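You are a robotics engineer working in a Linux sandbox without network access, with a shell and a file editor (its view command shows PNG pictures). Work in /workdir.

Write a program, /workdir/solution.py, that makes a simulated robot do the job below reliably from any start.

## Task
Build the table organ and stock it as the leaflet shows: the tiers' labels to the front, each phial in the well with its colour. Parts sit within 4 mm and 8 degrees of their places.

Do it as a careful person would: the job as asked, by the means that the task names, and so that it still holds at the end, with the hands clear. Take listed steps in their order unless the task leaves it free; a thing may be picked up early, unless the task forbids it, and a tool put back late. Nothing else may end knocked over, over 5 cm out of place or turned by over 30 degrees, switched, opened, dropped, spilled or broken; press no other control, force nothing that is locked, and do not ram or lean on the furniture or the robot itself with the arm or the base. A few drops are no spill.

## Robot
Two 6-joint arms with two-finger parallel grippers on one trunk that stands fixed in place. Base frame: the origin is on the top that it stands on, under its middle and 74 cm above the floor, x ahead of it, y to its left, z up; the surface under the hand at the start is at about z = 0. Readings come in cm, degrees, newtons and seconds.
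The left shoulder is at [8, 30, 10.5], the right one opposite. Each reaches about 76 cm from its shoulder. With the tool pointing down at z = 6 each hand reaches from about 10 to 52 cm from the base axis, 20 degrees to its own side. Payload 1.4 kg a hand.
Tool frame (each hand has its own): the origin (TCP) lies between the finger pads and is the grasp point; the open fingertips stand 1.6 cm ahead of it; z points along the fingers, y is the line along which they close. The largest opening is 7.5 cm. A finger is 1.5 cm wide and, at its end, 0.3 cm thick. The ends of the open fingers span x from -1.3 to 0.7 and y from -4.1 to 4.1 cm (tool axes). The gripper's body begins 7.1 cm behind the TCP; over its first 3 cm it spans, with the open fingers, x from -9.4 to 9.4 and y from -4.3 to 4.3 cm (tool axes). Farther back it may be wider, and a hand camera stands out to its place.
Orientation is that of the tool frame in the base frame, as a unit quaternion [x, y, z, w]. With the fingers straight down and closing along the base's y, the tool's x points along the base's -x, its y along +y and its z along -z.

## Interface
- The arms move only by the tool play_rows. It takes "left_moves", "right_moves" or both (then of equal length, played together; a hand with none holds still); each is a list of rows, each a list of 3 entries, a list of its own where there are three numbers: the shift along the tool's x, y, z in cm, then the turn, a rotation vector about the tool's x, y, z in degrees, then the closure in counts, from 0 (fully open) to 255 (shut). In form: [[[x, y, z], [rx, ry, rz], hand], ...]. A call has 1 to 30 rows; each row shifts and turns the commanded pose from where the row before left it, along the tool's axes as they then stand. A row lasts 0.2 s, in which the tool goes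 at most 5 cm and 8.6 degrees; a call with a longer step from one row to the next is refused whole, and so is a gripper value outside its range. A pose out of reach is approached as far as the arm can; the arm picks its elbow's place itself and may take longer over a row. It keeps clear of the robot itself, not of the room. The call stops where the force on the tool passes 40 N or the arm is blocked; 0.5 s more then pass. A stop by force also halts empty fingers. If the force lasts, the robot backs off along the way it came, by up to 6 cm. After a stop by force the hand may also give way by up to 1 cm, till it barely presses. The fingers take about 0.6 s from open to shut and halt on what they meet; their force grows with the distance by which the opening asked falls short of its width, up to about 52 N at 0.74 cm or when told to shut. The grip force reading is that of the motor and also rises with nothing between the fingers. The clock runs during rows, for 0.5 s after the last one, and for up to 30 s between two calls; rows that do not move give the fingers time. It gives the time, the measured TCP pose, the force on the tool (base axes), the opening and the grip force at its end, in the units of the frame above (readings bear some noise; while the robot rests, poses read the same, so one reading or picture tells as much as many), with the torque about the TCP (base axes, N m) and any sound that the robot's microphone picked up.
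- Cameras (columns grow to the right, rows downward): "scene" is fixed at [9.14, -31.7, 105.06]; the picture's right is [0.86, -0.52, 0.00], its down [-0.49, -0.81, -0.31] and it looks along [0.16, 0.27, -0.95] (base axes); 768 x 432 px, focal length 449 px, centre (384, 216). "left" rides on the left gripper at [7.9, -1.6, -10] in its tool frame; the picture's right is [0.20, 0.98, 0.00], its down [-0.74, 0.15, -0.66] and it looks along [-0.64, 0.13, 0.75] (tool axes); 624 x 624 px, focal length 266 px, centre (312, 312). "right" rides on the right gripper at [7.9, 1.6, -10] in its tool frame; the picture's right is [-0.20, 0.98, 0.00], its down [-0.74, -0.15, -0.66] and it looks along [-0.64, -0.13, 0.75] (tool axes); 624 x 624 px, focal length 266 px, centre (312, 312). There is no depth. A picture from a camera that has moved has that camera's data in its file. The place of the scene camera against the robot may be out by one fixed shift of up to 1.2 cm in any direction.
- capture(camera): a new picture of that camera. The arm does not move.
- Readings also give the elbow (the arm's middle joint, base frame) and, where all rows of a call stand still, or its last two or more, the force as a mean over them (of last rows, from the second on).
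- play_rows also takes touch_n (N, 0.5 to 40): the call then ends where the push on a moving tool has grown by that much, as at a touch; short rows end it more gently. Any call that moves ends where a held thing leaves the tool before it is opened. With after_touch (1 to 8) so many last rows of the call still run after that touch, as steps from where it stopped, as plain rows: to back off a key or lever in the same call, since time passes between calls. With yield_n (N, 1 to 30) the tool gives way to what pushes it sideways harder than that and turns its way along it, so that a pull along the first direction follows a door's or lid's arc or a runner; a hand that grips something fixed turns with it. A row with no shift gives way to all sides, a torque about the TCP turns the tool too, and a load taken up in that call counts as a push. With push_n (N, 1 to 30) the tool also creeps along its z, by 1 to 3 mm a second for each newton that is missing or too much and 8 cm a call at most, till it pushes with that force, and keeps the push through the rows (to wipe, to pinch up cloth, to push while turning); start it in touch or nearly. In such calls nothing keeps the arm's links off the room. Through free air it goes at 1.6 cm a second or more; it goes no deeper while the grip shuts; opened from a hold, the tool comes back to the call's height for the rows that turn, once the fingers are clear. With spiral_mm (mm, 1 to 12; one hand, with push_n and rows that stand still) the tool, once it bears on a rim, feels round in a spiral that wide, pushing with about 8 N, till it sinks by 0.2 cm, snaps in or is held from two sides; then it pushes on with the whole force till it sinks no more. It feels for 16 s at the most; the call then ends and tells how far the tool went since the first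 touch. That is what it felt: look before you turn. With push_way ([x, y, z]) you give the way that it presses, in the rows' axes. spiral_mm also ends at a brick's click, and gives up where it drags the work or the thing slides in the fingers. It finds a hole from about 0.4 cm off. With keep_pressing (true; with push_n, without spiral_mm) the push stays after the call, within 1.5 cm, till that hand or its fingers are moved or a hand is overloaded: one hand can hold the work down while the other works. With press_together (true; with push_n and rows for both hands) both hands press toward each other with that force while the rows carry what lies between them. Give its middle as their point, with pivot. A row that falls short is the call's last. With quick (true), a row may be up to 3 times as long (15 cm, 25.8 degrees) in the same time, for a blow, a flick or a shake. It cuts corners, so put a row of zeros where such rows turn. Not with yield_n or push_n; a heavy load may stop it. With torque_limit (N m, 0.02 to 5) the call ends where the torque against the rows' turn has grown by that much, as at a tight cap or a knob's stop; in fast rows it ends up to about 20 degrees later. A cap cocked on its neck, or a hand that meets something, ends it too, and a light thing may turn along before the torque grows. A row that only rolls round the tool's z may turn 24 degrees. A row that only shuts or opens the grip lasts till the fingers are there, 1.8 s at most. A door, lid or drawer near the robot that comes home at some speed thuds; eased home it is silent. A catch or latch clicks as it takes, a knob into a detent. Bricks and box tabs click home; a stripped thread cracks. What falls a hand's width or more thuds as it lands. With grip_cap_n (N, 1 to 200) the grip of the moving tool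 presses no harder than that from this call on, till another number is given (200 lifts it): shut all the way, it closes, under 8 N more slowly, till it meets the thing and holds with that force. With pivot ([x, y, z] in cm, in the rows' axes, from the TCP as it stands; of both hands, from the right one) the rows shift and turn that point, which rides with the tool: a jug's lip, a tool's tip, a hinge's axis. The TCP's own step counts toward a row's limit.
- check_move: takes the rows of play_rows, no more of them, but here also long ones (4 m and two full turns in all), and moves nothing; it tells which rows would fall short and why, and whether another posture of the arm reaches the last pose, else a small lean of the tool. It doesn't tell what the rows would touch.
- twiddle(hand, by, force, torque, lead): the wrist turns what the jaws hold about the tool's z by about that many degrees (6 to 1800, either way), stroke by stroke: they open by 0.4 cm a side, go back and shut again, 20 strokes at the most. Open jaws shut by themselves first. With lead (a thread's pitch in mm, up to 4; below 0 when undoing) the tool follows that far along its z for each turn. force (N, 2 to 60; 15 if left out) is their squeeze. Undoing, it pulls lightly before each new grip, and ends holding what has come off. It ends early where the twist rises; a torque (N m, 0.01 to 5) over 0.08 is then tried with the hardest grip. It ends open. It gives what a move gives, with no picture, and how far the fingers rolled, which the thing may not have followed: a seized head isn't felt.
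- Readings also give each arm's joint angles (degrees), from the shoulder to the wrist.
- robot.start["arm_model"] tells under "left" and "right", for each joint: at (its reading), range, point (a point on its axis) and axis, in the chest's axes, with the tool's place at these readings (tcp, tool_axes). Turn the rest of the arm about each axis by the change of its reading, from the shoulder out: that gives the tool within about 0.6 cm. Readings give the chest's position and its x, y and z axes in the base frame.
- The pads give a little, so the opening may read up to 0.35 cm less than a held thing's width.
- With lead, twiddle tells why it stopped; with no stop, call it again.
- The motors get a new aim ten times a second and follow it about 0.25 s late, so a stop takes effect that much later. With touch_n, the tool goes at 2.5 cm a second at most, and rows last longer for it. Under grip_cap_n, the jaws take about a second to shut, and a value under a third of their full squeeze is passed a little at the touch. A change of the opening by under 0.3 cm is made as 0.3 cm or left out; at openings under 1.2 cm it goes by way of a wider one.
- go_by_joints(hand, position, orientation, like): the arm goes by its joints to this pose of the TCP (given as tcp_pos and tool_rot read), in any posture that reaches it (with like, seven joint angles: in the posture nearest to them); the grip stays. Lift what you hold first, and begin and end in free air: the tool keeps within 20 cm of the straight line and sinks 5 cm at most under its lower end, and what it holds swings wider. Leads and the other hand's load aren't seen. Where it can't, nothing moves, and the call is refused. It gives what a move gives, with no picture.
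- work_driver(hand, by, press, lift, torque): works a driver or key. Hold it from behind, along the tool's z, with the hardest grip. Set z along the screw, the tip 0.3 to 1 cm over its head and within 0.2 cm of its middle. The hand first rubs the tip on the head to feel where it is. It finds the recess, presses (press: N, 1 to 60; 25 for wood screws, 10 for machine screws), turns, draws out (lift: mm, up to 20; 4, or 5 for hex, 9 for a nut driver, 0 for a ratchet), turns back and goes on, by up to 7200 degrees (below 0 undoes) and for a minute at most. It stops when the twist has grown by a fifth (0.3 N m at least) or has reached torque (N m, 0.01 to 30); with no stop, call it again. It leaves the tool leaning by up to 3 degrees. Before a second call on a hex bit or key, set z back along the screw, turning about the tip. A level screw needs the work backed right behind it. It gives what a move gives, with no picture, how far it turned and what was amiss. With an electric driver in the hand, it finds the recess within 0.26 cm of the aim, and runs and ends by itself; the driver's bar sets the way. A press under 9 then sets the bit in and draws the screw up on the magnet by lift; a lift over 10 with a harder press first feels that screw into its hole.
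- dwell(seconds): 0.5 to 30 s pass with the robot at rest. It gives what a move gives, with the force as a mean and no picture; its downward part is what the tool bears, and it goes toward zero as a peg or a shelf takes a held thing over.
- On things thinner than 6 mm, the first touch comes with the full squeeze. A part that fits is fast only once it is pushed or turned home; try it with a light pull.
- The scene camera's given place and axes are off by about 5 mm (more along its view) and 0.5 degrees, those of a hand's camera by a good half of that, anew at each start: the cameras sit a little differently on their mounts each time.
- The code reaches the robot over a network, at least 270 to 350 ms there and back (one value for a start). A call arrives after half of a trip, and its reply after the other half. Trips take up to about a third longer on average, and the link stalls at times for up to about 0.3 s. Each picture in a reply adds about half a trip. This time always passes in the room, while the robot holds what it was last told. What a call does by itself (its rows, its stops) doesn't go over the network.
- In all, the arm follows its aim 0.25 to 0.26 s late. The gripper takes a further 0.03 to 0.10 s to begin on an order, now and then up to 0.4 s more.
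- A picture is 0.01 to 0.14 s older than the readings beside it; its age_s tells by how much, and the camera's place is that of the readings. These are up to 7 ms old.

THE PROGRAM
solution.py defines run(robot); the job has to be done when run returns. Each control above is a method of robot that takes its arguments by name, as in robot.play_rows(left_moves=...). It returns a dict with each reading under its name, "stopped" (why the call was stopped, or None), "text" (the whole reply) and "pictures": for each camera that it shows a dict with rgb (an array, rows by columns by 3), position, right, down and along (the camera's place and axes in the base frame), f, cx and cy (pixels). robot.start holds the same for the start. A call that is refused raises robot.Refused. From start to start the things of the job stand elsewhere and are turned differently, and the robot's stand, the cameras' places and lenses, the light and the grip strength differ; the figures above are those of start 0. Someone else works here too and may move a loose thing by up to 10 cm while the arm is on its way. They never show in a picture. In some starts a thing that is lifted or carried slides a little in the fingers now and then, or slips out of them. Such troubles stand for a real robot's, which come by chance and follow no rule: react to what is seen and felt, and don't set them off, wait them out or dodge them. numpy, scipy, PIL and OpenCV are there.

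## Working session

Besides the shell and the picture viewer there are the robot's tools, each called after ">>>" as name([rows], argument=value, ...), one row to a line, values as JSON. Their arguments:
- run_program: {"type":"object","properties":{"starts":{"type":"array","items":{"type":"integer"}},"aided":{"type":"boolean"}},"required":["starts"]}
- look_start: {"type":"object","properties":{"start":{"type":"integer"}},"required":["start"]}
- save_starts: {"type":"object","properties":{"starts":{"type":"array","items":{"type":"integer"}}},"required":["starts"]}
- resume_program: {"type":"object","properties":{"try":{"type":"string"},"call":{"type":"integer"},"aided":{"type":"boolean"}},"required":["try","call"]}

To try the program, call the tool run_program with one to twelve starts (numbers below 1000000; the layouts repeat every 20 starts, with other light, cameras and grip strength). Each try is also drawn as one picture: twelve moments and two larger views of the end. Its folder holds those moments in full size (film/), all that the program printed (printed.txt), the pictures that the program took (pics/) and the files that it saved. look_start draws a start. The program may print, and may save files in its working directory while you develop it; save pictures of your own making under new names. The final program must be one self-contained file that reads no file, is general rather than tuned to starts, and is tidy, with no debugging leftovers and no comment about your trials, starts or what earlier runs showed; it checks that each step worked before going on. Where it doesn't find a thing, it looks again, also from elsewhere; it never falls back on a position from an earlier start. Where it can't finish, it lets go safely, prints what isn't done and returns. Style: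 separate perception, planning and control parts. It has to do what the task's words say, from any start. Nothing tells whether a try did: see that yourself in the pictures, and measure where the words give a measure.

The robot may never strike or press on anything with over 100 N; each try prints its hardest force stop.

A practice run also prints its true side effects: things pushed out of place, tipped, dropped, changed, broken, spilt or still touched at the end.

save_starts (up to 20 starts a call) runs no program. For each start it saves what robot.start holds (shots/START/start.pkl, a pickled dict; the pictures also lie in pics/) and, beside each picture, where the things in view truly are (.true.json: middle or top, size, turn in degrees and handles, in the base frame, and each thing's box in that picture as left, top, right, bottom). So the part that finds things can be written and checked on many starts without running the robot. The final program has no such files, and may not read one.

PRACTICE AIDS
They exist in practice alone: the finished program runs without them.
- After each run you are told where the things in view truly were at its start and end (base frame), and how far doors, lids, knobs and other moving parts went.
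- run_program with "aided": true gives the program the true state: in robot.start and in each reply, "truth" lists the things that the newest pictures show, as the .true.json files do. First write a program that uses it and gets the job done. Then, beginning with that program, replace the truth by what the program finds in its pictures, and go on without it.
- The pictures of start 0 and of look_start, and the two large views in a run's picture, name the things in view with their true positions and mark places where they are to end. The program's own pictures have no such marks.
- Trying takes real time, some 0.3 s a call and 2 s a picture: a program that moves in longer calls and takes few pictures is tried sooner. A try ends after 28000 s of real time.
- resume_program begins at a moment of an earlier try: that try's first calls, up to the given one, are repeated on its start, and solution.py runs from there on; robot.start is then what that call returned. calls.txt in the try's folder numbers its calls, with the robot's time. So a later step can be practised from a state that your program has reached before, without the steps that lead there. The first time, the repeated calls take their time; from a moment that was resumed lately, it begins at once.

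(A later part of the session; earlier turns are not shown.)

```bash
cd /workdir; cat src/z_kit.py src/c_world.py src/d_perception.py
```

```text
ROWS = {"head": ("yellow", "orange", "green"), "heart": ("pink", "purple", "white"),
        "base": ("brown", "blue", "red")}       # from the top down, and from left to right
SIDE_NAMES = ("right side", "left side")
KIT = [("plinth", PLINTH, None), ("board", BOARD, None), ("leaflet", LEAFLET, None),
       *[(name, SIDE, None) for name in SIDE_NAMES], ("crest", CREST, None),
       ("head", TIER, "yellow"), ("heart", TIER, "pink"), ("base", TIER, "brown"),
       *[(colour, PHIAL, colour) for row in ROWS.values() for colour in row[::-1]],
       ("pot", POT, None)]


# ======================================================================================
# Perception: what is believed about the arms and the things
# ======================================================================================

BASE, JOINTS, SAG, MOUNT, SLACK = (slice(6 * i, 6 * i + 6) for i in range(5))
STANDING = spread((0.25, 0.25, 0.02), (0.15, 0.15, 1.5))


class Arm:
    """One arm: its readings, and the errors by which the hand lies off them."""

    def __init__(self, name, start, slot):
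        self.name = name
        self.sign = -1 if name == "left" else 1
        self.linkage = Linkage(self.sign)
        self.slots = slice(slot, slot + 30)
        self.errors = np.zeros(30)
        self.errors[BASE] = spread((0.1, -0.15 * self.sign, -0.1), (0, -0.9, 0))
        self.errors[JOINTS] = (-0.15, 0.25, 0.35, -0.25, -1.3, 0)
        self.errors[SAG] = (0, 0.33, -0.16, 1.14, 4.4, 0.1)
        self.load = None
        self.read(start)
        self.seen_at = self.joints
        view = start["pictures"][name]
        axes = np.transpose([view["right"], view["down"], view["along"]])
        self.mount = inverse(self.reading) @ frame(axes, view["position"])

    SLACK_SPREAD = np.array([0.04, 0.05, 0.05, 0.1, 0.1, 0.12])
    PRIOR = np.r_[spread(0.3, 0.3), 0.3, 0.4, 0.4, 0.7, 0.7, 2.5,
                  0.01, 0.15, 0.15, 0.4, 1.0, 0.3, spread(0.3, 0.25), SLACK_SPREAD]

    def read(self, reply):
        rotation = Rotation.from_quat(reply[self.name + "_tool_rot"]).as_matrix()
        self.reading = frame(rotation, reply[self.name + "_tcp_pos"])
        self.joints = self.linkage.backward(self.reading)
        self.width = reply[self.name + "_gripper_width"]
        self.force = np.array(reply[self.name + "_ft_force"])

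    def tool(self, joints=None, errors=None):
        """Where the tool truly is at these joint readings."""
        joints = self.joints if joints is None else joints
        errors = self.errors if errors is None else errors
        sag = errors[..., SAG] * self.linkage.gravity_levers(joints)
        foot = shift(*self.linkage.foot)
        return (nudge(foot, errors[..., BASE]) @ inverse(foot)
                @ self.linkage.forward(joints + errors[..., JOINTS] + errors[..., SLACK] + sag))

    def camera(self, errors=None):
        errors = self.errors if errors is None else errors
        return self.tool(errors=errors) @ nudge(self.mount, errors[..., MOUNT])

    def joints_for(self, tool, rounds=3):
        """The joint readings at which the tool truly has this pose."""
        joints = self.linkage.backward(tool)
        for _ in range(rounds):
            aim = self.linkage.forward(joints) @ inverse(self.tool(joints)) @ tool
            joints = self.linkage.backward(aim)
        return joints


class Thing:
    def __init__(self, name, shape, colour, slot):
        self.name, self.shape, self.colour = name, shape, colour
        self.slots = slice(slot, slot + 6)
        self.local = None       # pose in the base frame, or in the tool frame while it is held
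        self.holder = None
        self.seat = None        # where it belongs, once it has been put there
        self.missed = False     # the last good view of its place didn't show it

    @property
    def pose(self):
        return self.holder.tool() @ self.local if self.holder else self.local


class Picture:
    """A hand camera's picture, with the edges in it and the part that the hand leaves free."""

    def __init__(self, view, arm):
        self.arm = arm
        self.rgb = cv2.GaussianBlur(view["rgb"].astype(np.float32), (0, 0), 0.6)
        self.size = np.array(self.rgb.shape[1::-1])
        self.focal, self.centre = view["f"], np.array([view["cx"], view["cy"]]) - 0.5
        self.camera = arm.camera()
        self.edge_maps = {}
        covered = np.zeros(self.rgb.shape[:2], np.uint8)
        lens = nudge(arm.mount, arm.errors[MOUNT])
        balls = hand_balls(arm.width, arm.sign)
        fingers = balls[balls[:, 3] == 0, :3]
        for way in (-1, 1):
            for piece in (fingers[:, Z] > -1.5, fingers[:, Z] < -1.3):
                outline = self.project(fingers[piece & (way * fingers[:, Y] >= 0)], lens)
                cv2.fillConvexPoly(covered, cv2.convexHull(outline.astype(np.int32)), 1)
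        covered[int(self.project(np.array([[0.6, 0, -6.2]]), lens)[0, 1]):] = 1
        self.free = cv2.dilate(covered, np.ones((11, 11), np.uint8)) == 0
        self.free[:3] = self.free[-3:] = self.free[:, :3] = self.free[:, -3:] = False

    def project(self, points, camera=None):
        seen = carry(inverse(self.camera if camera is None else camera), points)
        return self.centre + self.focal * seen[..., :2] / np.maximum(seen[..., 2:], 0.3)

    def cells(self, pixels):
        """Row and column indices; what is outside of the picture lands on its border."""
        cells = np.clip(pixels + 0.5, 0, self.size - 1).astype(int)
        return cells[..., 1], cells[..., 0]

    def normals(self, points, tangents, camera=None):
        along = self.project(points + 0.02 * tangents, camera) - self.project(points, camera)
        return unit(along)[..., ::-1] * [1, -1]

    def edge_map(self, reach):
        """For eight directions: how much of an edge lies within so many pixels of each pixel."""
        if reach not in self.edge_maps:
            if reach == 0:
                levels = cv2.GaussianBlur(np.log(self.rgb + 25), (0, 0), 0.7)
                gx, gy = cv2.Sobel(levels, -1, 1, 0) / 8, cv2.Sobel(levels, -1, 0, 1) / 8
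                maps = [length(gx * np.cos(a) + gy * np.sin(a)).astype(np.float32)
                        for a in np.arange(8) * np.pi / 8]
                maps = [np.tanh(np.maximum(maps[i] - 1.5 * maps[i - 4] - 0.004, 0) / 0.04) * self.free
                        for i in range(8)]
            else:
                disc = cv2.getStructuringElement(cv2.MORPH_ELLIPSE, (reach + 1, reach + 1))
                maps = [cv2.GaussianBlur(cv2.dilate(m, disc), (0, 0), reach / 2) for m in self.edge_map(0)]
            self.edge_maps[reach] = np.array(maps, np.float32)
        return self.edge_maps[reach]

    def edge_response(self, pixels, normals, reach):
        direction = np.rint(np.arctan2(normals[..., 1], normals[..., 0]) * 8 / np.pi).astype(int) % 8
        return self.edge_map(reach)[(direction, *self.cells(pixels))]

    def edges_across(self, pixels, normals, reach):
        """Offsets and strengths of the five strongest edges along each normal."""
        offsets = np.arange(-reach - 1, reach + 1.01, 0.5)
        profile = 0
        for aside in (-1, 0, 1):
            at = (pixels + aside * normals[:, ::-1] * [1, -1])[:, None] + offsets[:, None] * normals[:, None]
            profile = profile + cv2.remap(self.rgb, at.astype(np.float32), None, cv2.INTER_LINEAR,
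                                          borderMode=cv2.BORDER_REPLICATE) / 3
        slope = length(profile[:, 2:] - profile[:, :-2])
        before, here, after = slope[:, :-2], slope[:, 1:-1], slope[:, 2:]
        peak = (here >= before) & (here > after)
        places = offsets[2:-2] + peak * 0.25 * (before - after) / np.minimum(before - 2 * here + after, -1e-6)
        contrast = here / (length(profile[:, 2:-2]) + 40)
        strength = peak * contrast ** 2 / (contrast ** 2 + 0.06 ** 2)
        strongest = np.argsort(-strength, 1)[:, :5]
        return np.take_along_axis(places, strongest, 1), np.take_along_axis(strength, strongest, 1)


class EdgeMatch:
    """The picture's edges near a part's visible edge samples."""

    def __init__(self, picture, pose, points, tangents, reach):
        points, tangents = carry(pose, points), tangents @ pose[:3, :3].T
        pixels, normals = picture.project(points), picture.normals(points, tangents)
        depth = carry(inverse(picture.camera), points)[:, Z:]
        slope = np.c_[picture.focal * normals, -(normals * (pixels - picture.centre)).sum(1)] / depth
        slope = slope @ picture.camera[:3, :3].T
        self.jacobian = np.c_[slope, np.cross(points - pose[:3, 3], slope)]
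        self.places, self.strengths = picture.edges_across(pixels, normals, reach)

    def weigh(self, twist, tolerance):
        """Where the edges lie once the part has moved by the twist, and how sure each is."""
        miss = (self.places - (self.jacobian @ twist)[:, None]) / np.reshape(tolerance, (-1, 1))
        weights = self.strengths * np.exp(-0.5 * miss ** 2)
        total = weights.sum(1)
        return (weights * self.places).sum(1) / (total + 1e-9), total / (total + 0.25)


def transport(source, target):
    """Turns a twist about one point into the same motion about another."""
    matrix = np.eye(6)
    matrix[:3, 3:] = np.cross(np.eye(3), target - source).T
    return matrix


def both_axes(rotation):
    return np.kron(np.eye(2), rotation[:3, :3])


class World:
    """The arms and the things, with the joint uncertainty of all of them."""

    EDGE_BIAS = spread(0.02, 0.12)      # what one picture can't tell about a part's pose

    def __init__(self, start, kit):
        self.arms = [Arm("left", start, 0), Arm("right", start, 30)]
        self.things = {name: Thing(name, shape, colour, 60 + 6 * i)
                       for i, (name, shape, colour) in enumerate(kit)}
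        self.cov = np.diag(np.r_[Arm.PRIOR, Arm.PRIOR, np.zeros(6 * len(kit))] ** 2)

    def __getitem__(self, name):
        return self.things[name]

    def known(self):
        return [thing for thing in self.things.values() if thing.local is not None]

    def rewrite(self, slots, rows, noise):
        """Makes these states the linear function of all states that rows gives, plus noise."""
        change = np.eye(len(self.cov))
        change[slots] = rows
        self.cov = change @ self.cov @ change.T
        self.cov[slots, slots] += np.diag(np.square(noise))

    def own_rows(self, slots):
        return np.eye(len(self.cov))[slots]

    def arm_rows(self, arm, camera):
        """The pose of the arm's camera or tool, and its twist as a function of the states."""
        probes = arm.errors + 1e-4 * np.vstack([np.zeros(30), np.eye(30)])
        poses = arm.camera(probes) if camera else arm.tool(errors=probes)
        return poses[0], twist_between(poses[0], poses[1:]).T / 1e-4 @ self.own_rows(arm.slots)

    def thing_rows(self, thing):
        if not thing.holder:
            return self.own_rows(thing.slots)
        tool, rows = self.arm_rows(thing.holder, False)
        return (transport(tool[:3, 3], thing.pose[:3, 3]) @ rows
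                + both_axes(tool) @ self.own_rows(thing.slots))

    def age(self, arm):
        """The slack of a joint is drawn anew as the joint turns."""
        kept = np.exp(-abs(arm.joints - arm.seen_at) / 12 - 0.01)
        slots = slice(arm.slots.start + SLACK.start, arm.slots.stop)
        self.rewrite(slots, kept[:, None] * self.own_rows(slots), Arm.SLACK_SPREAD * np.sqrt(1 - kept ** 2))
        arm.errors[SLACK] *= kept
        arm.seen_at = arm.joints

    def put(self, thing, pose, doubt):
        """Starts a thing afresh at this pose."""
        thing.local = inverse(thing.holder.tool()) @ pose if thing.holder else pose
        thing.missed = False
        self.rewrite(thing.slots, 0, doubt)

    def loosen(self, thing, doubt):
        """The thing may have moved by this much; a held one turns about the grip."""
        lever = transport(np.zeros(3), thing.local[:3, 3]) if thing.holder else np.eye(6)
        self.cov[thing.slots, thing.slots] += lever @ np.diag(doubt ** 2) @ lever.T

    def correct(self, change):
        for arm in self.arms:
            arm.errors += change[arm.slots]
        for thing in self.known():
            thing.local = nudge(thing.local, change[thing.slots])

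    def assume(self, rows, values, doubt):
        """Takes in that rows times the states' errors has these values."""
        gain = self.cov @ rows.T @ np.linalg.inv(rows @ self.cov @ rows.T + np.diag(np.square(doubt)))
        self.correct(gain @ values)
        self.cov -= gain @ rows @ self.cov

    def attach(self, thing, arm, held):
        """The fingers have shut on the thing, and drawn it into the plane of the pose held."""
        self.age(arm)
        tool, rows = self.arm_rows(arm, False)
        rows = self.own_rows(thing.slots) - transport(tool[:3, 3], thing.pose[:3, 3]) @ rows
        self.rewrite(thing.slots, both_axes(tool).T @ rows, np.zeros(6))
        thing.local, thing.holder, arm.load = inverse(tool) @ thing.pose, arm, thing
        self.loosen(thing, spread((0.04, 0.5, 0.04), (3, 0.4, 3)))
        drawn = [1, 3, 5]
        about_grip = transport(thing.local[:3, 3], np.zeros(3))[drawn]
        self.assume(about_grip @ self.own_rows(thing.slots),
                    about_grip @ twist_between(thing.local, held), spread(0.08, 0.6)[drawn])

    def detach(self, thing, doubt):
        arm = thing.holder
        self.age(arm)
        self.rewrite(thing.slots, self.thing_rows(thing), doubt)
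        thing.local, thing.holder, arm.load = thing.pose, None, None

    def visible(self, picture, points, without=None):
        """Which points are in the picture and hidden neither by the hand nor by a known thing."""
        seen = picture.free[picture.cells(picture.project(points))]
        for thing in self.known():
            if thing is not without and not thing.missed and seen.any():
                back = inverse(thing.pose)
                seen[seen] = ~thing.shape.hides((back @ picture.camera)[:3, 3], carry(back, points[seen]))
        return seen

    def samples(self, picture, thing):
        pose = thing.pose
        points, tangents = thing.shape.edges_from((inverse(pose) @ picture.camera)[:3, 3])
        seen = self.visible(picture, carry(pose, points))
        return points[seen], tangents[seen]

    def relative_rows(self, picture, things):
        """The things' twists as the camera sees them, as a function of the states."""
        camera, rows = self.arm_rows(picture.arm, True)
        return np.vstack([self.thing_rows(thing) - transport(camera[:3, 3], thing.pose[:3, 3]) @ rows
                          for thing in things])

    def align(self, picture, samples):
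        """A first guess of the states' errors, from a search over the camera's likely poses."""
        things = [thing for thing in samples if thing.holder is not picture.arm]
        if not things:
            return np.zeros(len(self.cov))
        anchor = max(things, key=lambda thing: len(samples[thing][0]))
        rows = self.relative_rows(picture, [anchor])
        doubt = rows @ self.cov @ rows.T + np.diag(self.EDGE_BIAS ** 2)
        points = np.vstack([carry(thing.pose, samples[thing][0]) for thing in things])
        tangents = np.vstack([samples[thing][1] @ thing.pose[:3, :3].T for thing in things])
        chosen = RANDOM.permutation(len(points))[:300]
        points, normals = points[chosen], picture.normals(points[chosen], tangents[chosen])
        pose, root = anchor.pose, np.linalg.cholesky(doubt)

        def pixels(draws):
            return picture.project(carry(nudge(pose, draws @ root.T) @ inverse(pose), points))

        draws = 1.5 * RANDOM.normal(size=(1200, 6))
        blur = np.median(length(pixels(draws[:40]) - picture.project(points)))
        if blur < 2:
            return np.zeros(len(self.cov))
        for reach in [8] * (2 if blur > 8 else 0) + [4, 4, 2, 2]:
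            scores = picture.edge_response(pixels(draws), normals, reach).mean(1) - 0.001 * length(draws) ** 2
            elite = draws[np.argsort(-scores)[:30]]
            draws = np.vstack([elite, elite[RANDOM.integers(30, size=400)] + RANDOM.normal(size=(400, 6))
                               @ np.linalg.cholesky(0.4 * np.cov(elite.T) + 0.003 * np.eye(6)).T])
        return self.cov @ rows.T @ np.linalg.solve(doubt, root @ elite[0])

    def fit(self, picture, samples, change):
        """Fits the things' edges, starting from a change of the states.

        Returns the change, the covariance after it, and how well each thing's edges match.
        """
        things = list(samples)
        rows = self.relative_rows(picture, things)
        doubt = rows @ self.cov @ rows.T + np.diag(np.tile(self.EDGE_BIAS ** 2, len(things)))
        twists = rows @ change
        poses = [thing.pose for thing in things]
        blocks = [slice(6 * i, 6 * i + 6) for i in range(len(things))]
        for tolerances in ((3, 3, 2.3, 2.3, 1.7, 1.7, 1.3), (1.3, 1, 1, 0.8, 0.8, 0.8)):
            begin = twists
            matches = [EdgeMatch(picture, nudge(pose, begin[block]), *samples[thing], 2 * tolerances[0] + 2)
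                       for thing, pose, block in zip(things, poses, blocks)]
            for tolerance in tolerances:
                information, pull, quality = np.zeros(doubt.shape), np.zeros(len(doubt)), {}
                for thing, match, block in zip(things, matches, blocks):
                    places, weights = match.weigh((twists - begin)[block], tolerance)
                    weighted = match.jacobian.T * weights
                    information[block, block] = weighted @ match.jacobian
                    pull[block] = weighted @ (places + match.jacobian @ begin[block])
                    quality[thing] = weights.mean()
                solved = np.linalg.inv(np.eye(len(doubt)) + information @ doubt)
                twists = doubt @ solved @ pull
        gain = self.cov @ rows.T @ solved
        return gain @ pull, self.cov - gain @ information @ rows @ self.cov, quality

    def observe(self, picture):
        """Takes a picture in. Returns how well each thing that should show in it does."""
        self.age(picture.arm)
        picture.camera = picture.arm.camera()
        samples = {thing: self.samples(picture, thing) for thing in self.known()}
        samples = {thing: seen for thing, seen in samples.items() if len(seen[0]) >= 12}
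        if not samples:
            return {}
        change, cov, quality = self.fit(picture, samples, self.align(picture, samples))
        good = {thing: seen for thing, seen in samples.items() if quality[thing] > MATCHED}
        if good and len(good) < len(samples):
            change, cov, _ = self.fit(picture, good, change)
        if good:
            self.correct(change)
            self.cov = (cov + cov.T) / 2
        picture.camera = picture.arm.camera()
        picture.counts = {thing: len(seen[0]) for thing, seen in samples.items()}  #DEV
        return quality

    def sight_fingers(self, picture):
        """Finds how the camera sits on its mount, from the outline of the open fingers."""
        arm, outline = picture.arm, finger_outline(picture.arm.width)
        twist, doubt = np.zeros(6), np.diag(spread(0.3, 0.25) ** 2)
        picture.camera = lens = nudge(arm.mount, arm.errors[MOUNT])
        for tolerance in (6, 5, 4, 3, 2, 1.5, 1, 1, 0.8):
            match = EdgeMatch(picture, nudge(np.eye(4), twist), outline.points, outline.tangents,
                              2 * tolerance + 2)
            begin = twist
            for _ in range(3):
                places, weights = match.weigh(twist - begin, tolerance)
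                weighted = match.jacobian.T * weights
                twist = np.linalg.solve(weighted @ match.jacobian + np.linalg.inv(doubt),
                                        weighted @ (places + match.jacobian @ begin))
        if weights.mean() > MATCHED:
            rows = -transport(lens[:3, 3], np.zeros(3)) @ self.own_rows(arm.slots)[MOUNT]
            self.assume(rows[:3], twist[:3], np.full(3, 0.06))
        picture.camera = arm.camera()
        log("fingers", arm.name, round(weights.mean(), 2), twist[:3])  #DEV


MATCHED = 0.38      # the share of a part's edges that has to be found where they should be
```

```bash
cd /workdir; cat src/e_planning.py src/f_control.py src/g_job.py
```

```text
# ======================================================================================
# Planning
# ======================================================================================

# A part's pose, the way up from it, and how deep the part sits in its seat there.
Stand = namedtuple("Stand", "pose lift depth", defaults=[(0, 0, 3), 0])
Move = namedtuple("Move", "arm grip cost start end final")   # start and end are stands

FAR = 3.0           # gaps wider than this don't matter
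DETOUR = 5.0        # the cost of a move as such
GOOD_PLAN = 13.0    # a plan this cheap is taken without looking further


def fixture_shape():
    """The camera pole between the arms, and the arms' feet."""
    shape = Shape("fixtures")
    shape.drum(2, 0, 5, (0, 60))
    for y in (-30, 30):
        shape.drum(6, y, 6, (0, 15))
    return shape.finish()


def idle_hand_shape():
    shape = Shape("hand")
    shape.box((-10, 1), (-6.5, 6.5), (-7, 1.6))
    shape.box((-14, 11), (-6, 6), (-27, -7))
    return shape.finish()


FIXTURES, IDLE_HAND = fixture_shape(), idle_hand_shape()


class Space:
    """The table and a list of solids (shape, pose) that a hand has to keep off."""

    def __init__(self, solids):
        self.solids = []
        for shape, pose in solids:
            corners = carry(pose, shape.corners)
            self.solids.append((shape, inverse(pose), corners.min(0) - FAR, corners.max(0) + FAR))

    def gap(self, tools, balls):
        """The narrowest gap between the balls and the solids, for each tool pose."""
        points = carry(tools, balls[:, :3]).reshape(-1, 3)
        radii = np.tile(balls[:, 3], len(points) // len(balls))
        lows = np.ascontiguousarray(points.T - radii, np.float32)
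        highs = np.ascontiguousarray(points.T + radii, np.float32)
        gaps = np.minimum(lows[Z], FAR)
        for shape, back, low, high in self.solids:
            near = np.flatnonzero((lows[Z] < high[Z]) & (lows[Y] < high[Y]) & (highs[Y] > low[Y])
                                  & (lows[X] < high[X]) & (highs[X] > low[X]))
            if len(near):
                away = shape.distance(carry(back, points[near])) - radii[near]
                gaps[near] = np.minimum(gaps[near], away)
        return gaps.reshape(tools.shape[:-2] + (len(balls),)).min(-1)


def space_for(world, arm, without=()):
    solids = [(thing.shape, thing.pose) for thing in world.known()
              if thing not in without and thing.holder is not arm]
    solids += [(IDLE_HAND, other.tool()) for other in world.arms if other is not arm]
    return Space(solids + [(FIXTURES, np.eye(4))])


def across_sides(world, x, z):
    """A pose midway between the same point of both sides, with its y axis through both."""
    right, left = (carry(world[name].pose, np.array([[x, 0, z]]))[0] for name in SIDE_NAMES)
    across = unit(left - right)
    forward = unit(np.cross(across, world["plinth"].pose[:3, Z]))
    return frame(np.c_[forward, across, np.cross(forward, across)], (left + right) / 2)


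def seat_of(world, thing):
    """Where the thing belongs, from the present poses of the parts that carry it."""
    plinth = world["plinth"].pose
    if thing.shape is SIDE:
        y = CHANNEL_Y * (2 * SIDE_NAMES.index(thing.name) - 1)
        return Stand(plinth @ shift(CHANNEL_X, y, PLINTH_TOP), (0, 0, 3), CHANNEL_TOP - PLINTH_TOP)
    if thing.shape is CREST:
        return Stand(across_sides(world, FORK_X, FORK_BOTTOM), (0, 0, 3.3), POST_TOP - FORK_BOTTOM)
    if thing.shape is TIER:
        step = 2 - list(ROWS).index(thing.name)
        return Stand(across_sides(world, PIN_XS[step], STEPS[step][1]), (-1.2, 0, 3), PIN_HEIGHT)
    if thing.shape is POT:
        return Stand(plinth @ shift(RING_X, 0, PLINTH_TOP), (0, 0, 2.4), RING_TOP - PLINTH_TOP)
    tier, row = next(item for item in ROWS.items() if thing.name in item[1])
    well = shift(0, WELL_YS[row.index(thing.name)], WELL_FLOOR)
    return Stand(world[tier].pose @ well, (0, 0, 2.8), TIER_TOP - WELL_FLOOR)


def nearest_twin(shape, pose, near):
    """Of the poses that look the same as this one, the one that is turned most like near."""
    if shape.round:
        axes = pose[:3, :3].T @ near[:3, :3]
        return pose @ turn(Z, np.degrees(np.arctan2(axes[1, 0] - axes[0, 1], axes[0, 0] + axes[1, 1])))
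    twins = pose @ shape.twins
    return twins[length(twist_between(twins, near)[:, 3:]).argmin()]


def strain(arm, joints):
    """Cost of a posture: a stretched arm, a wrist bent far sideways, a joint near its end."""
    return ((np.maximum(60 - joints[..., 2], 0) / 15) ** 2 + ((joints[..., 4] - 90) / 35) ** 2
            + (np.maximum(10 - arm.linkage.margin(joints), 0) / 8) ** 2)


def arm_gap(arm, space, joints, tools, balls):
    """The narrowest gap of the hand's balls and of the forearm."""
    links = arm.linkage.links(joints)[0]
    along = np.linspace(0, 1, 5)[:, None]
    forearm = links[..., 1:2, :] * (1 - along) + links[..., 2:3, :] * along
    places = (shift(*arm.linkage.foot) @ turn(Z, arm.sign * joints[..., :1])
              @ shift(forearm[..., 0], 0, forearm[..., 1]))
    return np.minimum(space.gap(tools, balls), space.gap(places, np.array([[0, 0, 0, 4.0]])).min(-1))


def grip_costs(arm, space, shape, stand):
    """For each grip of a part at this stand: its cost, and the twin pose that is best for it."""
    poses = stand.pose @ shape.twins
    tools = poses[:, None] @ np.array([grip.pose for grip in shape.grips])
    aways = np.array([grip.away for grip in shape.grips], float)
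    openings = np.array([grip.opening for grip in shape.grips])
    costs = np.full(tools.shape[:2], np.inf)
    likely = (tools[..., Z, Z] < -0.3) & (arm.linkage.margin(arm.linkage.backward(tools)) > -8)
    for opening in set(openings):
        twin, grip = np.nonzero(likely & (openings == opening))
        if not len(twin):
            continue
        at, away = tools[twin, grip], aways[grip].T
        stops = np.stack([at, at @ shift(*away / 2), at @ shift(*away), shift(*stand.lift) @ at], 1)
        joints = arm.joints_for(stops, 1)
        fit = arm.linkage.margin(joints).min(1) > 1
        if not fit.any():
            continue
        balls = hand_balls(opening, arm.sign)
        own = Space([(shape, stand.pose)]).gap(at[fit], balls[balls[:, Z] < -1])
        gap = np.minimum(arm_gap(arm, space, joints[fit], stops[fit], balls).min(1), 2 * own)
        cost = strain(arm, joints[fit]).max(1) + (np.maximum(1.3 - gap, 0) / 0.5) ** 2
        costs[twin[fit], grip[fit]] = np.where(gap > 0.15, cost, np.inf)
    return costs.min(0), poses[costs.argmin(0)]


def free_stands(world, thing):
    """Clear places on the board, in random order, where a part can be set down for a new grip."""
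    shape, board = thing.shape, world["board"].pose
    space = Space([(other.shape, other.pose) for other in world.known() if other is not thing])
    low, high = BOARD.boxes[0, :, :2]
    stands = []
    for rest in shape.rests:
        outline = carry(rest, shape.points[::len(shape.points) // 40]) * [1, 1, 0] + [0, 0, 1.12]
        x, y = RANDOM.uniform(low, high, (int(250 * shape.radius ** 2), 2)).T
        places = shift(x, y) @ turn(Z, 15 * RANDOM.integers(24, size=len(x)))
        rim = carry(places, outline)[..., :2]
        places = board @ places[((rim > low + 0.3) & (rim < high - 0.3)).all((1, 2))]
        clear = space.gap(places, np.c_[outline, np.zeros(len(outline))]) > 1.1
        stands += [Stand(place @ rest) for place in places[clear]]
    return [stands[i] for i in RANDOM.permutation(len(stands))]


def plan_move(world, thing, start, goal, arms):
    """The next move that brings a part toward its goal, or None.

    Where no good grip serves both ends, the way leads over free places on the board.
    """
    shape = thing.shape
    spaces = [space_for(world, arm, [thing]) for arm in arms]
    own_costs = np.array([grip.cost for grip in shape.grips])
    stands, costs, poses, spare = [], [], [], None
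    batch = [start, goal]
    while True:
        for stand in batch:
            found = [grip_costs(arm, space, shape, stand) for arm, space in zip(arms, spaces)]
            stands.append(stand)
            costs.append([cost + own_costs / 2 for cost, _ in found])
            poses.append([pose for _, pose in found])
        table = np.array(costs)
        legs = (table[:, None] + table[None]).min((2, 3)) + DETOUR
        to_goal = np.where(np.arange(len(stands)) == 1, 0, np.inf)
        for _ in range(3):
            to_goal = np.minimum(to_goal, (legs + to_goal).min(1))
        if not np.isfinite(table[:2]).any((1, 2)).all():
            return None
        spare = free_stands(world, thing) if spare is None and to_goal[0] > GOOD_PLAN else spare
        if to_goal[0] <= GOOD_PLAN + 0.15 * (len(stands) - 2) or not spare or len(stands) > 200:
            break
        batch, spare = spare[:30], spare[30:]
    if not np.isfinite(to_goal[0]):
        return None
    end = 1 + (legs[0] + to_goal)[1:].argmin()
    arm, grip = np.unravel_index((table[0] + table[end]).argmin(), table[0].shape)
    return Move(arms[arm], shape.grips[grip], legs[0, end] - DETOUR,
                start._replace(pose=poses[0][arm][grip]),
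                stands[end]._replace(pose=poses[end][arm][grip]), end == 1)


def plan_path(arm, space, goal, balls):
    """Joint angles along a smooth, clear path to the goal angles, or None."""
    start = arm.joints
    t = np.linspace(0, 1, 26)[:, None]
    blend = np.hstack([(1 - t) ** 3, 3 * t * (1 - t) ** 2, 3 * t * t * (1 - t), t ** 3])
    end_gaps = space.gap(arm.tool(np.array([start, goal])), balls)
    ends = inverse(arm.linkage.forward(np.array([start, goal]))) @ arm.tool(np.array([start, goal]))
    offsets = nudge(ends[0], t * twist_between(*ends))

    def judge(bends):
        knots = np.stack([0 * bends[:, 0] + start, bends[:, 0], bends[:, 1], 0 * bends[:, 0] + goal], 1)
        paths = blend @ knots
        tools = arm.linkage.forward(paths) @ offsets
        steps = length(np.diff(tools[..., :3, 3], axis=1)) + 0.15 * length(np.diff(paths, axis=1))
        gone = np.c_[np.zeros(len(paths)), np.cumsum(steps, 1)]
        needed = np.minimum(end_gaps[0] + 0.15 * gone, end_gaps[1] + 0.15 * (gone[:, -1:] - gone))
        lack = np.maximum(np.minimum(needed, 2.5) - arm_gap(arm, space, paths, tools, balls), 0)
        beyond = np.maximum(-arm.linkage.margin(paths) + np.minimum(arm.linkage.margin(start), 0), 0)
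        cost = gone[:, -1] + 60 * (lack ** 2).sum(1) + 60 * lack.max(1) + 20 * beyond.sum(1)
        slack = np.clip(0.6 * needed, 0.15, 1.3)
        return paths, cost, (lack < slack).all(1) & (beyond.max(1) < 1), lack.max(1)

    mean = np.array([start + (goal - start) / 3, start + 2 * (goal - start) / 3])
    paths, cost, clear, lack = judge(mean[None])
    if clear[0] and lack[0] < 0.15:
        return paths[0]
    best = (cost[0], paths[0]) if clear[0] else (np.inf, None)
    scale = np.tile([6.0, 14, 14, 14, 8, 10], (2, 1))
    mean = mean + [0, -8, -6, 0, 0, 0]
    for attempt in range(14):
        bends = mean + scale * RANDOM.normal(size=(40, 2, 6))
        bends[0] = mean
        paths, cost, clear, lack = judge(bends)
        for i in np.flatnonzero(clear):
            best = min(best, (cost[i], paths[i]), key=lambda path: path[0])
        if (clear & (lack < 0.25)).any() and attempt >= 1 or best[1] is not None and attempt >= 5:
            break
        elite = bends[np.argsort(cost)[:7]]
        mean, scale = elite.mean(0), 0.5 * scale + 0.55 * elite.std(0)
    return best[1]


# ======================================================================================
# Control
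# ======================================================================================

OPEN = 7.5


class Trouble(Exception):
    """A step didn't work out; the job looks again and tries anew."""


class Driver:
    """Moves the arms and takes the pictures."""

    def __init__(self, robot, world):
        self.robot, self.world = robot, world
        self.closure = {arm: 0 for arm in world.arms}

    def play(self, arm, readings, **options):
        """Leads the tool through these poses, given as they would read. Returns why it stopped."""
        poses = np.concatenate([arm.reading[None], readings])
        steps = twist_between(np.eye(4), inverse(poses[:-1]) @ poses[1:])
        rows = [[step[:3].tolist(), np.degrees(step[3:]).tolist(), self.closure[arm]] for step in steps]
        for first in range(0, len(rows), 30):
            reply = self.robot.play_rows(**{arm.name + "_moves": rows[first:first + 30]}, **options)
            for each in self.world.arms:
                each.read(reply)
            record(reply, arm, poses, options)  #DEV
            if reply["stopped"]:
                break
        return reply["stopped"]

    def open_to(self, arm, opening):
        self.closure[arm] = round(255 * (1 - opening / OPEN))

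    def work_fingers(self, arm, opening, squeeze=200):
        self.open_to(arm, opening)
        self.play(arm, np.array([arm.reading] * 2), grip_cap_n=squeeze)

    def glide(self, arm, tool, step=1.0, **options):
        """Goes straight to a true tool pose, by so many cm a row."""
        twist = twist_between(arm.reading, arm.linkage.forward(arm.joints_for(tool)))
        rows = int(max(length(twist[:3]) / step, length(twist[3:]) / 0.07)) + 1
        return self.play(arm, nudge(arm.reading, np.arange(1, rows + 1)[:, None] / rows * twist), **options)

    def travel(self, arm, tool):
        """Goes to a true tool pose along a clear path."""
        goal = arm.joints_for(tool)
        if arm.linkage.margin(goal) < -1:
            raise Trouble("out of reach")
        balls = hand_balls(max(arm.width, OPEN * (1 - self.closure[arm] / 255)), arm.sign)
        if arm.load:
            hull = arm.load.shape.hull()
            balls = np.vstack([balls, np.c_[carry(arm.load.local, hull[:, :3]), hull[:, 3]]])
        path = plan_path(arm, space_for(self.world, arm), goal, balls)
        if path is None:
            raise Trouble("no clear path")
        tools = arm.linkage.forward(path)
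        steps = twist_between(tools[:-1], tools[1:])
        effort = np.maximum(length(steps[:, :3]) / 4.0, np.degrees(length(steps[:, 3:])) / 7.0)
        effort = np.r_[0, np.cumsum(effort + 1e-6)]
        time = np.linspace(0, 1, int(1.6 * effort[-1]) + 4)[1:]
        gone = effort[-1] * (3 * time ** 2 - 2 * time ** 3)
        joints = np.transpose([np.interp(gone, effort, angles) for angles in path.T])
        stopped = self.play(arm, arm.linkage.forward(joints))
        if stopped:
            raise Trouble(stopped)

    def settle(self, arm, tool, keys=np.zeros((1, 3)), within=0.06, tries=4):
        """Corrects till the key points (tool frame) are where this tool pose puts them."""
        for _ in range(tries):
            now = arm.tool()
            miss = (carry(tool, keys) - carry(now, keys)) * [1, 1, 0.4]
            twist = twist_between(now, tool)
            log("  settle", miss.ravel(), np.degrees(twist[3:]))  #DEV
            if length(miss).max() < within and np.degrees(length(twist[3:])) < 1:
                return
            self.glide(arm, nudge(now, 0.8 * twist))

    def look(self, arm):
        """Takes a picture in; returns it, and how well the things in view matched."""
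        picture = Picture(self.robot.capture(camera=arm.name)["pictures"][arm.name], arm)
        before = arm.camera()  #DEV
        quality = self.world.observe(picture)
        record_look(self, picture, quality, before)  #DEV
        return picture, quality


class Handler:
    """Picks parts up and seats them."""

    def __init__(self, driver):
        self.driver, self.world = driver, driver.world

    def pick(self, thing, move):
        driver, arm, grip = self.driver, move.arm, move.grip
        on_thing = inverse(thing.pose) @ move.start.pose @ grip.pose
        driver.open_to(arm, grip.opening)
        driver.travel(arm, thing.pose @ on_thing @ shift(*grip.away))
        driver.look(arm)
        driver.glide(arm, thing.pose @ on_thing @ shift(*0.55 * np.array(grip.away)), 0.6, touch_n=8)
        driver.look(arm)
        driver.settle(arm, thing.pose @ on_thing @ shift(*0.5 * np.array(grip.away)), within=0.1)
        driver.glide(arm, thing.pose @ on_thing, 0.4, touch_n=8)
        driver.settle(arm, thing.pose @ on_thing, within=0.08)
        driver.look(arm)
        log("  before grip", twist_between(arm.tool(), thing.pose @ on_thing)[:3])  #DEV
        driver.work_fingers(arm, 0, thing.shape.squeeze)
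        log("  width", arm.width, grip.width)  #DEV
        self.world.attach(thing, arm, inverse(on_thing))
        driver.glide(arm, shift(z=move.start.depth + 1.5) @ arm.tool(), 0.4)
        driver.glide(arm, shift(*move.start.lift) @ shift(z=-move.start.depth - 1.5) @ arm.tool(), 0.6)
        self.world.loosen(thing, spread((0.05, 0.02, 0.05), (0.3, 1, 0.3)))
        driver.look(arm)
        miss = twist_between(inverse(on_thing), thing.local)  #DEV
        log("  in hand", miss[:3], np.degrees(miss[3:]), arm.width)  #DEV

    def place(self, thing, move):
        driver, arm, shape = self.driver, move.arm, thing.shape

        def aim(height):
            seat = seat_of(self.world, thing).pose if move.final else move.end.pose
            return shift(z=height) @ nearest_twin(shape, seat, move.end.pose) @ inverse(thing.local)

        def height():
            return (thing.pose[:3, 3] - (aim(0) @ thing.local)[:3, 3])[Z]

        def report(text):  #DEV
            miss = carry(thing.pose, shape.keys) - carry(aim(0) @ thing.local, shape.keys)  #DEV
            log(" ", text, miss.ravel(), np.degrees(twist_between(aim(0), arm.tool())[3:]), arm.force)  #DEV

        depth = move.end.depth
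        driver.travel(arm, shift(*move.end.lift) @ aim(0))
        self.world.loosen(thing, spread((0.03, 0.01, 0.03), (0.2, 0.5, 0.2)))
        driver.look(arm)
        driver.glide(arm, aim(depth + 0.7), 0.5, touch_n=8)
        for attempt in range(6):
            driver.look(arm)
            driver.settle(arm, aim(depth + 0.3), carry(thing.local, shape.keys), 0.04, 6)
            report("hover")  #DEV
            stopped = driver.glide(arm, aim(max(depth - 0.45, -0.2)), 0.08, touch_n=4)
            report(f"entry {bool(stopped)}")  #DEV
            if height() < depth - 0.3 or depth == 0:
                for _ in range(3):
                    stopped = driver.glide(arm, aim(-0.3), 0.12, touch_n=7)
                    report(f"down {bool(stopped)}")  #DEV
                    if height() < 0.15:
                        break
                if height() < 0.2:
                    break
            driver.glide(arm, shift(z=depth + 0.6 - height()) @ arm.tool(), 0.3)
            self.world.loosen(thing, spread((0.05, 0.02, 0.05), (0.3, 1, 0.3)))
        else:
            raise Trouble("it doesn't go in")
        self.world.loosen(thing, spread((0.05, 0.02, 0.05), (0.3, 1, 0.3)))
        driver.look(arm)
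        report("seated")  #DEV
        self.world.detach(thing, spread(0.1, 1))
        driver.work_fingers(arm, move.grip.opening)
        driver.glide(arm, arm.tool() @ shift(*move.grip.away), 0.6)
        driver.look(arm)
        if move.final:  #DEV
            miss = twist_between(nearest_twin(shape, seat_of(self.world, thing).pose, thing.pose), thing.pose)  #DEV
            log("  placed", miss[:3], np.degrees(miss[3:]))  #DEV


def park_pose(arm):
    return tool_pose((25, -33 * arm.sign, 22), 0, 20)


def run(robot):
    world = World(robot.start, KIT)
    driver = Driver(robot, world)
    handler = Handler(driver)
    left, right = world.arms
    dev_start(robot, world)  #DEV
    for arm in world.arms:
        world.sight_fingers(Picture(robot.start["pictures"][arm.name], arm))
        driver.glide(arm, tool_pose((36, -30 * arm.sign, 22), 0, 20), 2.5)
    for arm, point, heading, tilt in ((right, (30, -30, 23), 0, 20), (right, (28, -14, 23), 20, 22),
                                      (right, (30, -8, 23), 50, 30), (right, (25, -33, 22), 0, 20),
                                      (left, (30, 22, 23), 0, 20), (left, (28, 6, 23), -25, 25),
                                      (left, (25, 33, 22), 0, 20)):
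        driver.travel(arm, tool_pose(point, heading, tilt))
        dev_seed(robot, world, arm)  #DEV
        driver.look(arm)
    for name, _, _ in KIT[3:]:
        thing = world[name]
        for _ in range(4):
            start = Stand(thing.pose)
            move = plan_move(world, thing, start, seat_of(world, thing), world.arms)
            log("MOVE", name, move.arm.name, round(move.cost, 1), move.grip.width, move.final, "tilt", round(np.degrees(np.arccos(-move.grip.pose[2, 2]))))  #DEV
            other = left if move.arm is right else right
            if length(other.tool()[:3, 3] - park_pose(other)[:3, 3]) > 3:
                driver.travel(other, park_pose(other))
            handler.pick(thing, move)
            handler.place(thing, move)
            if move.final:
                break
    for arm in world.arms:
        driver.travel(arm, park_pose(arm))
```

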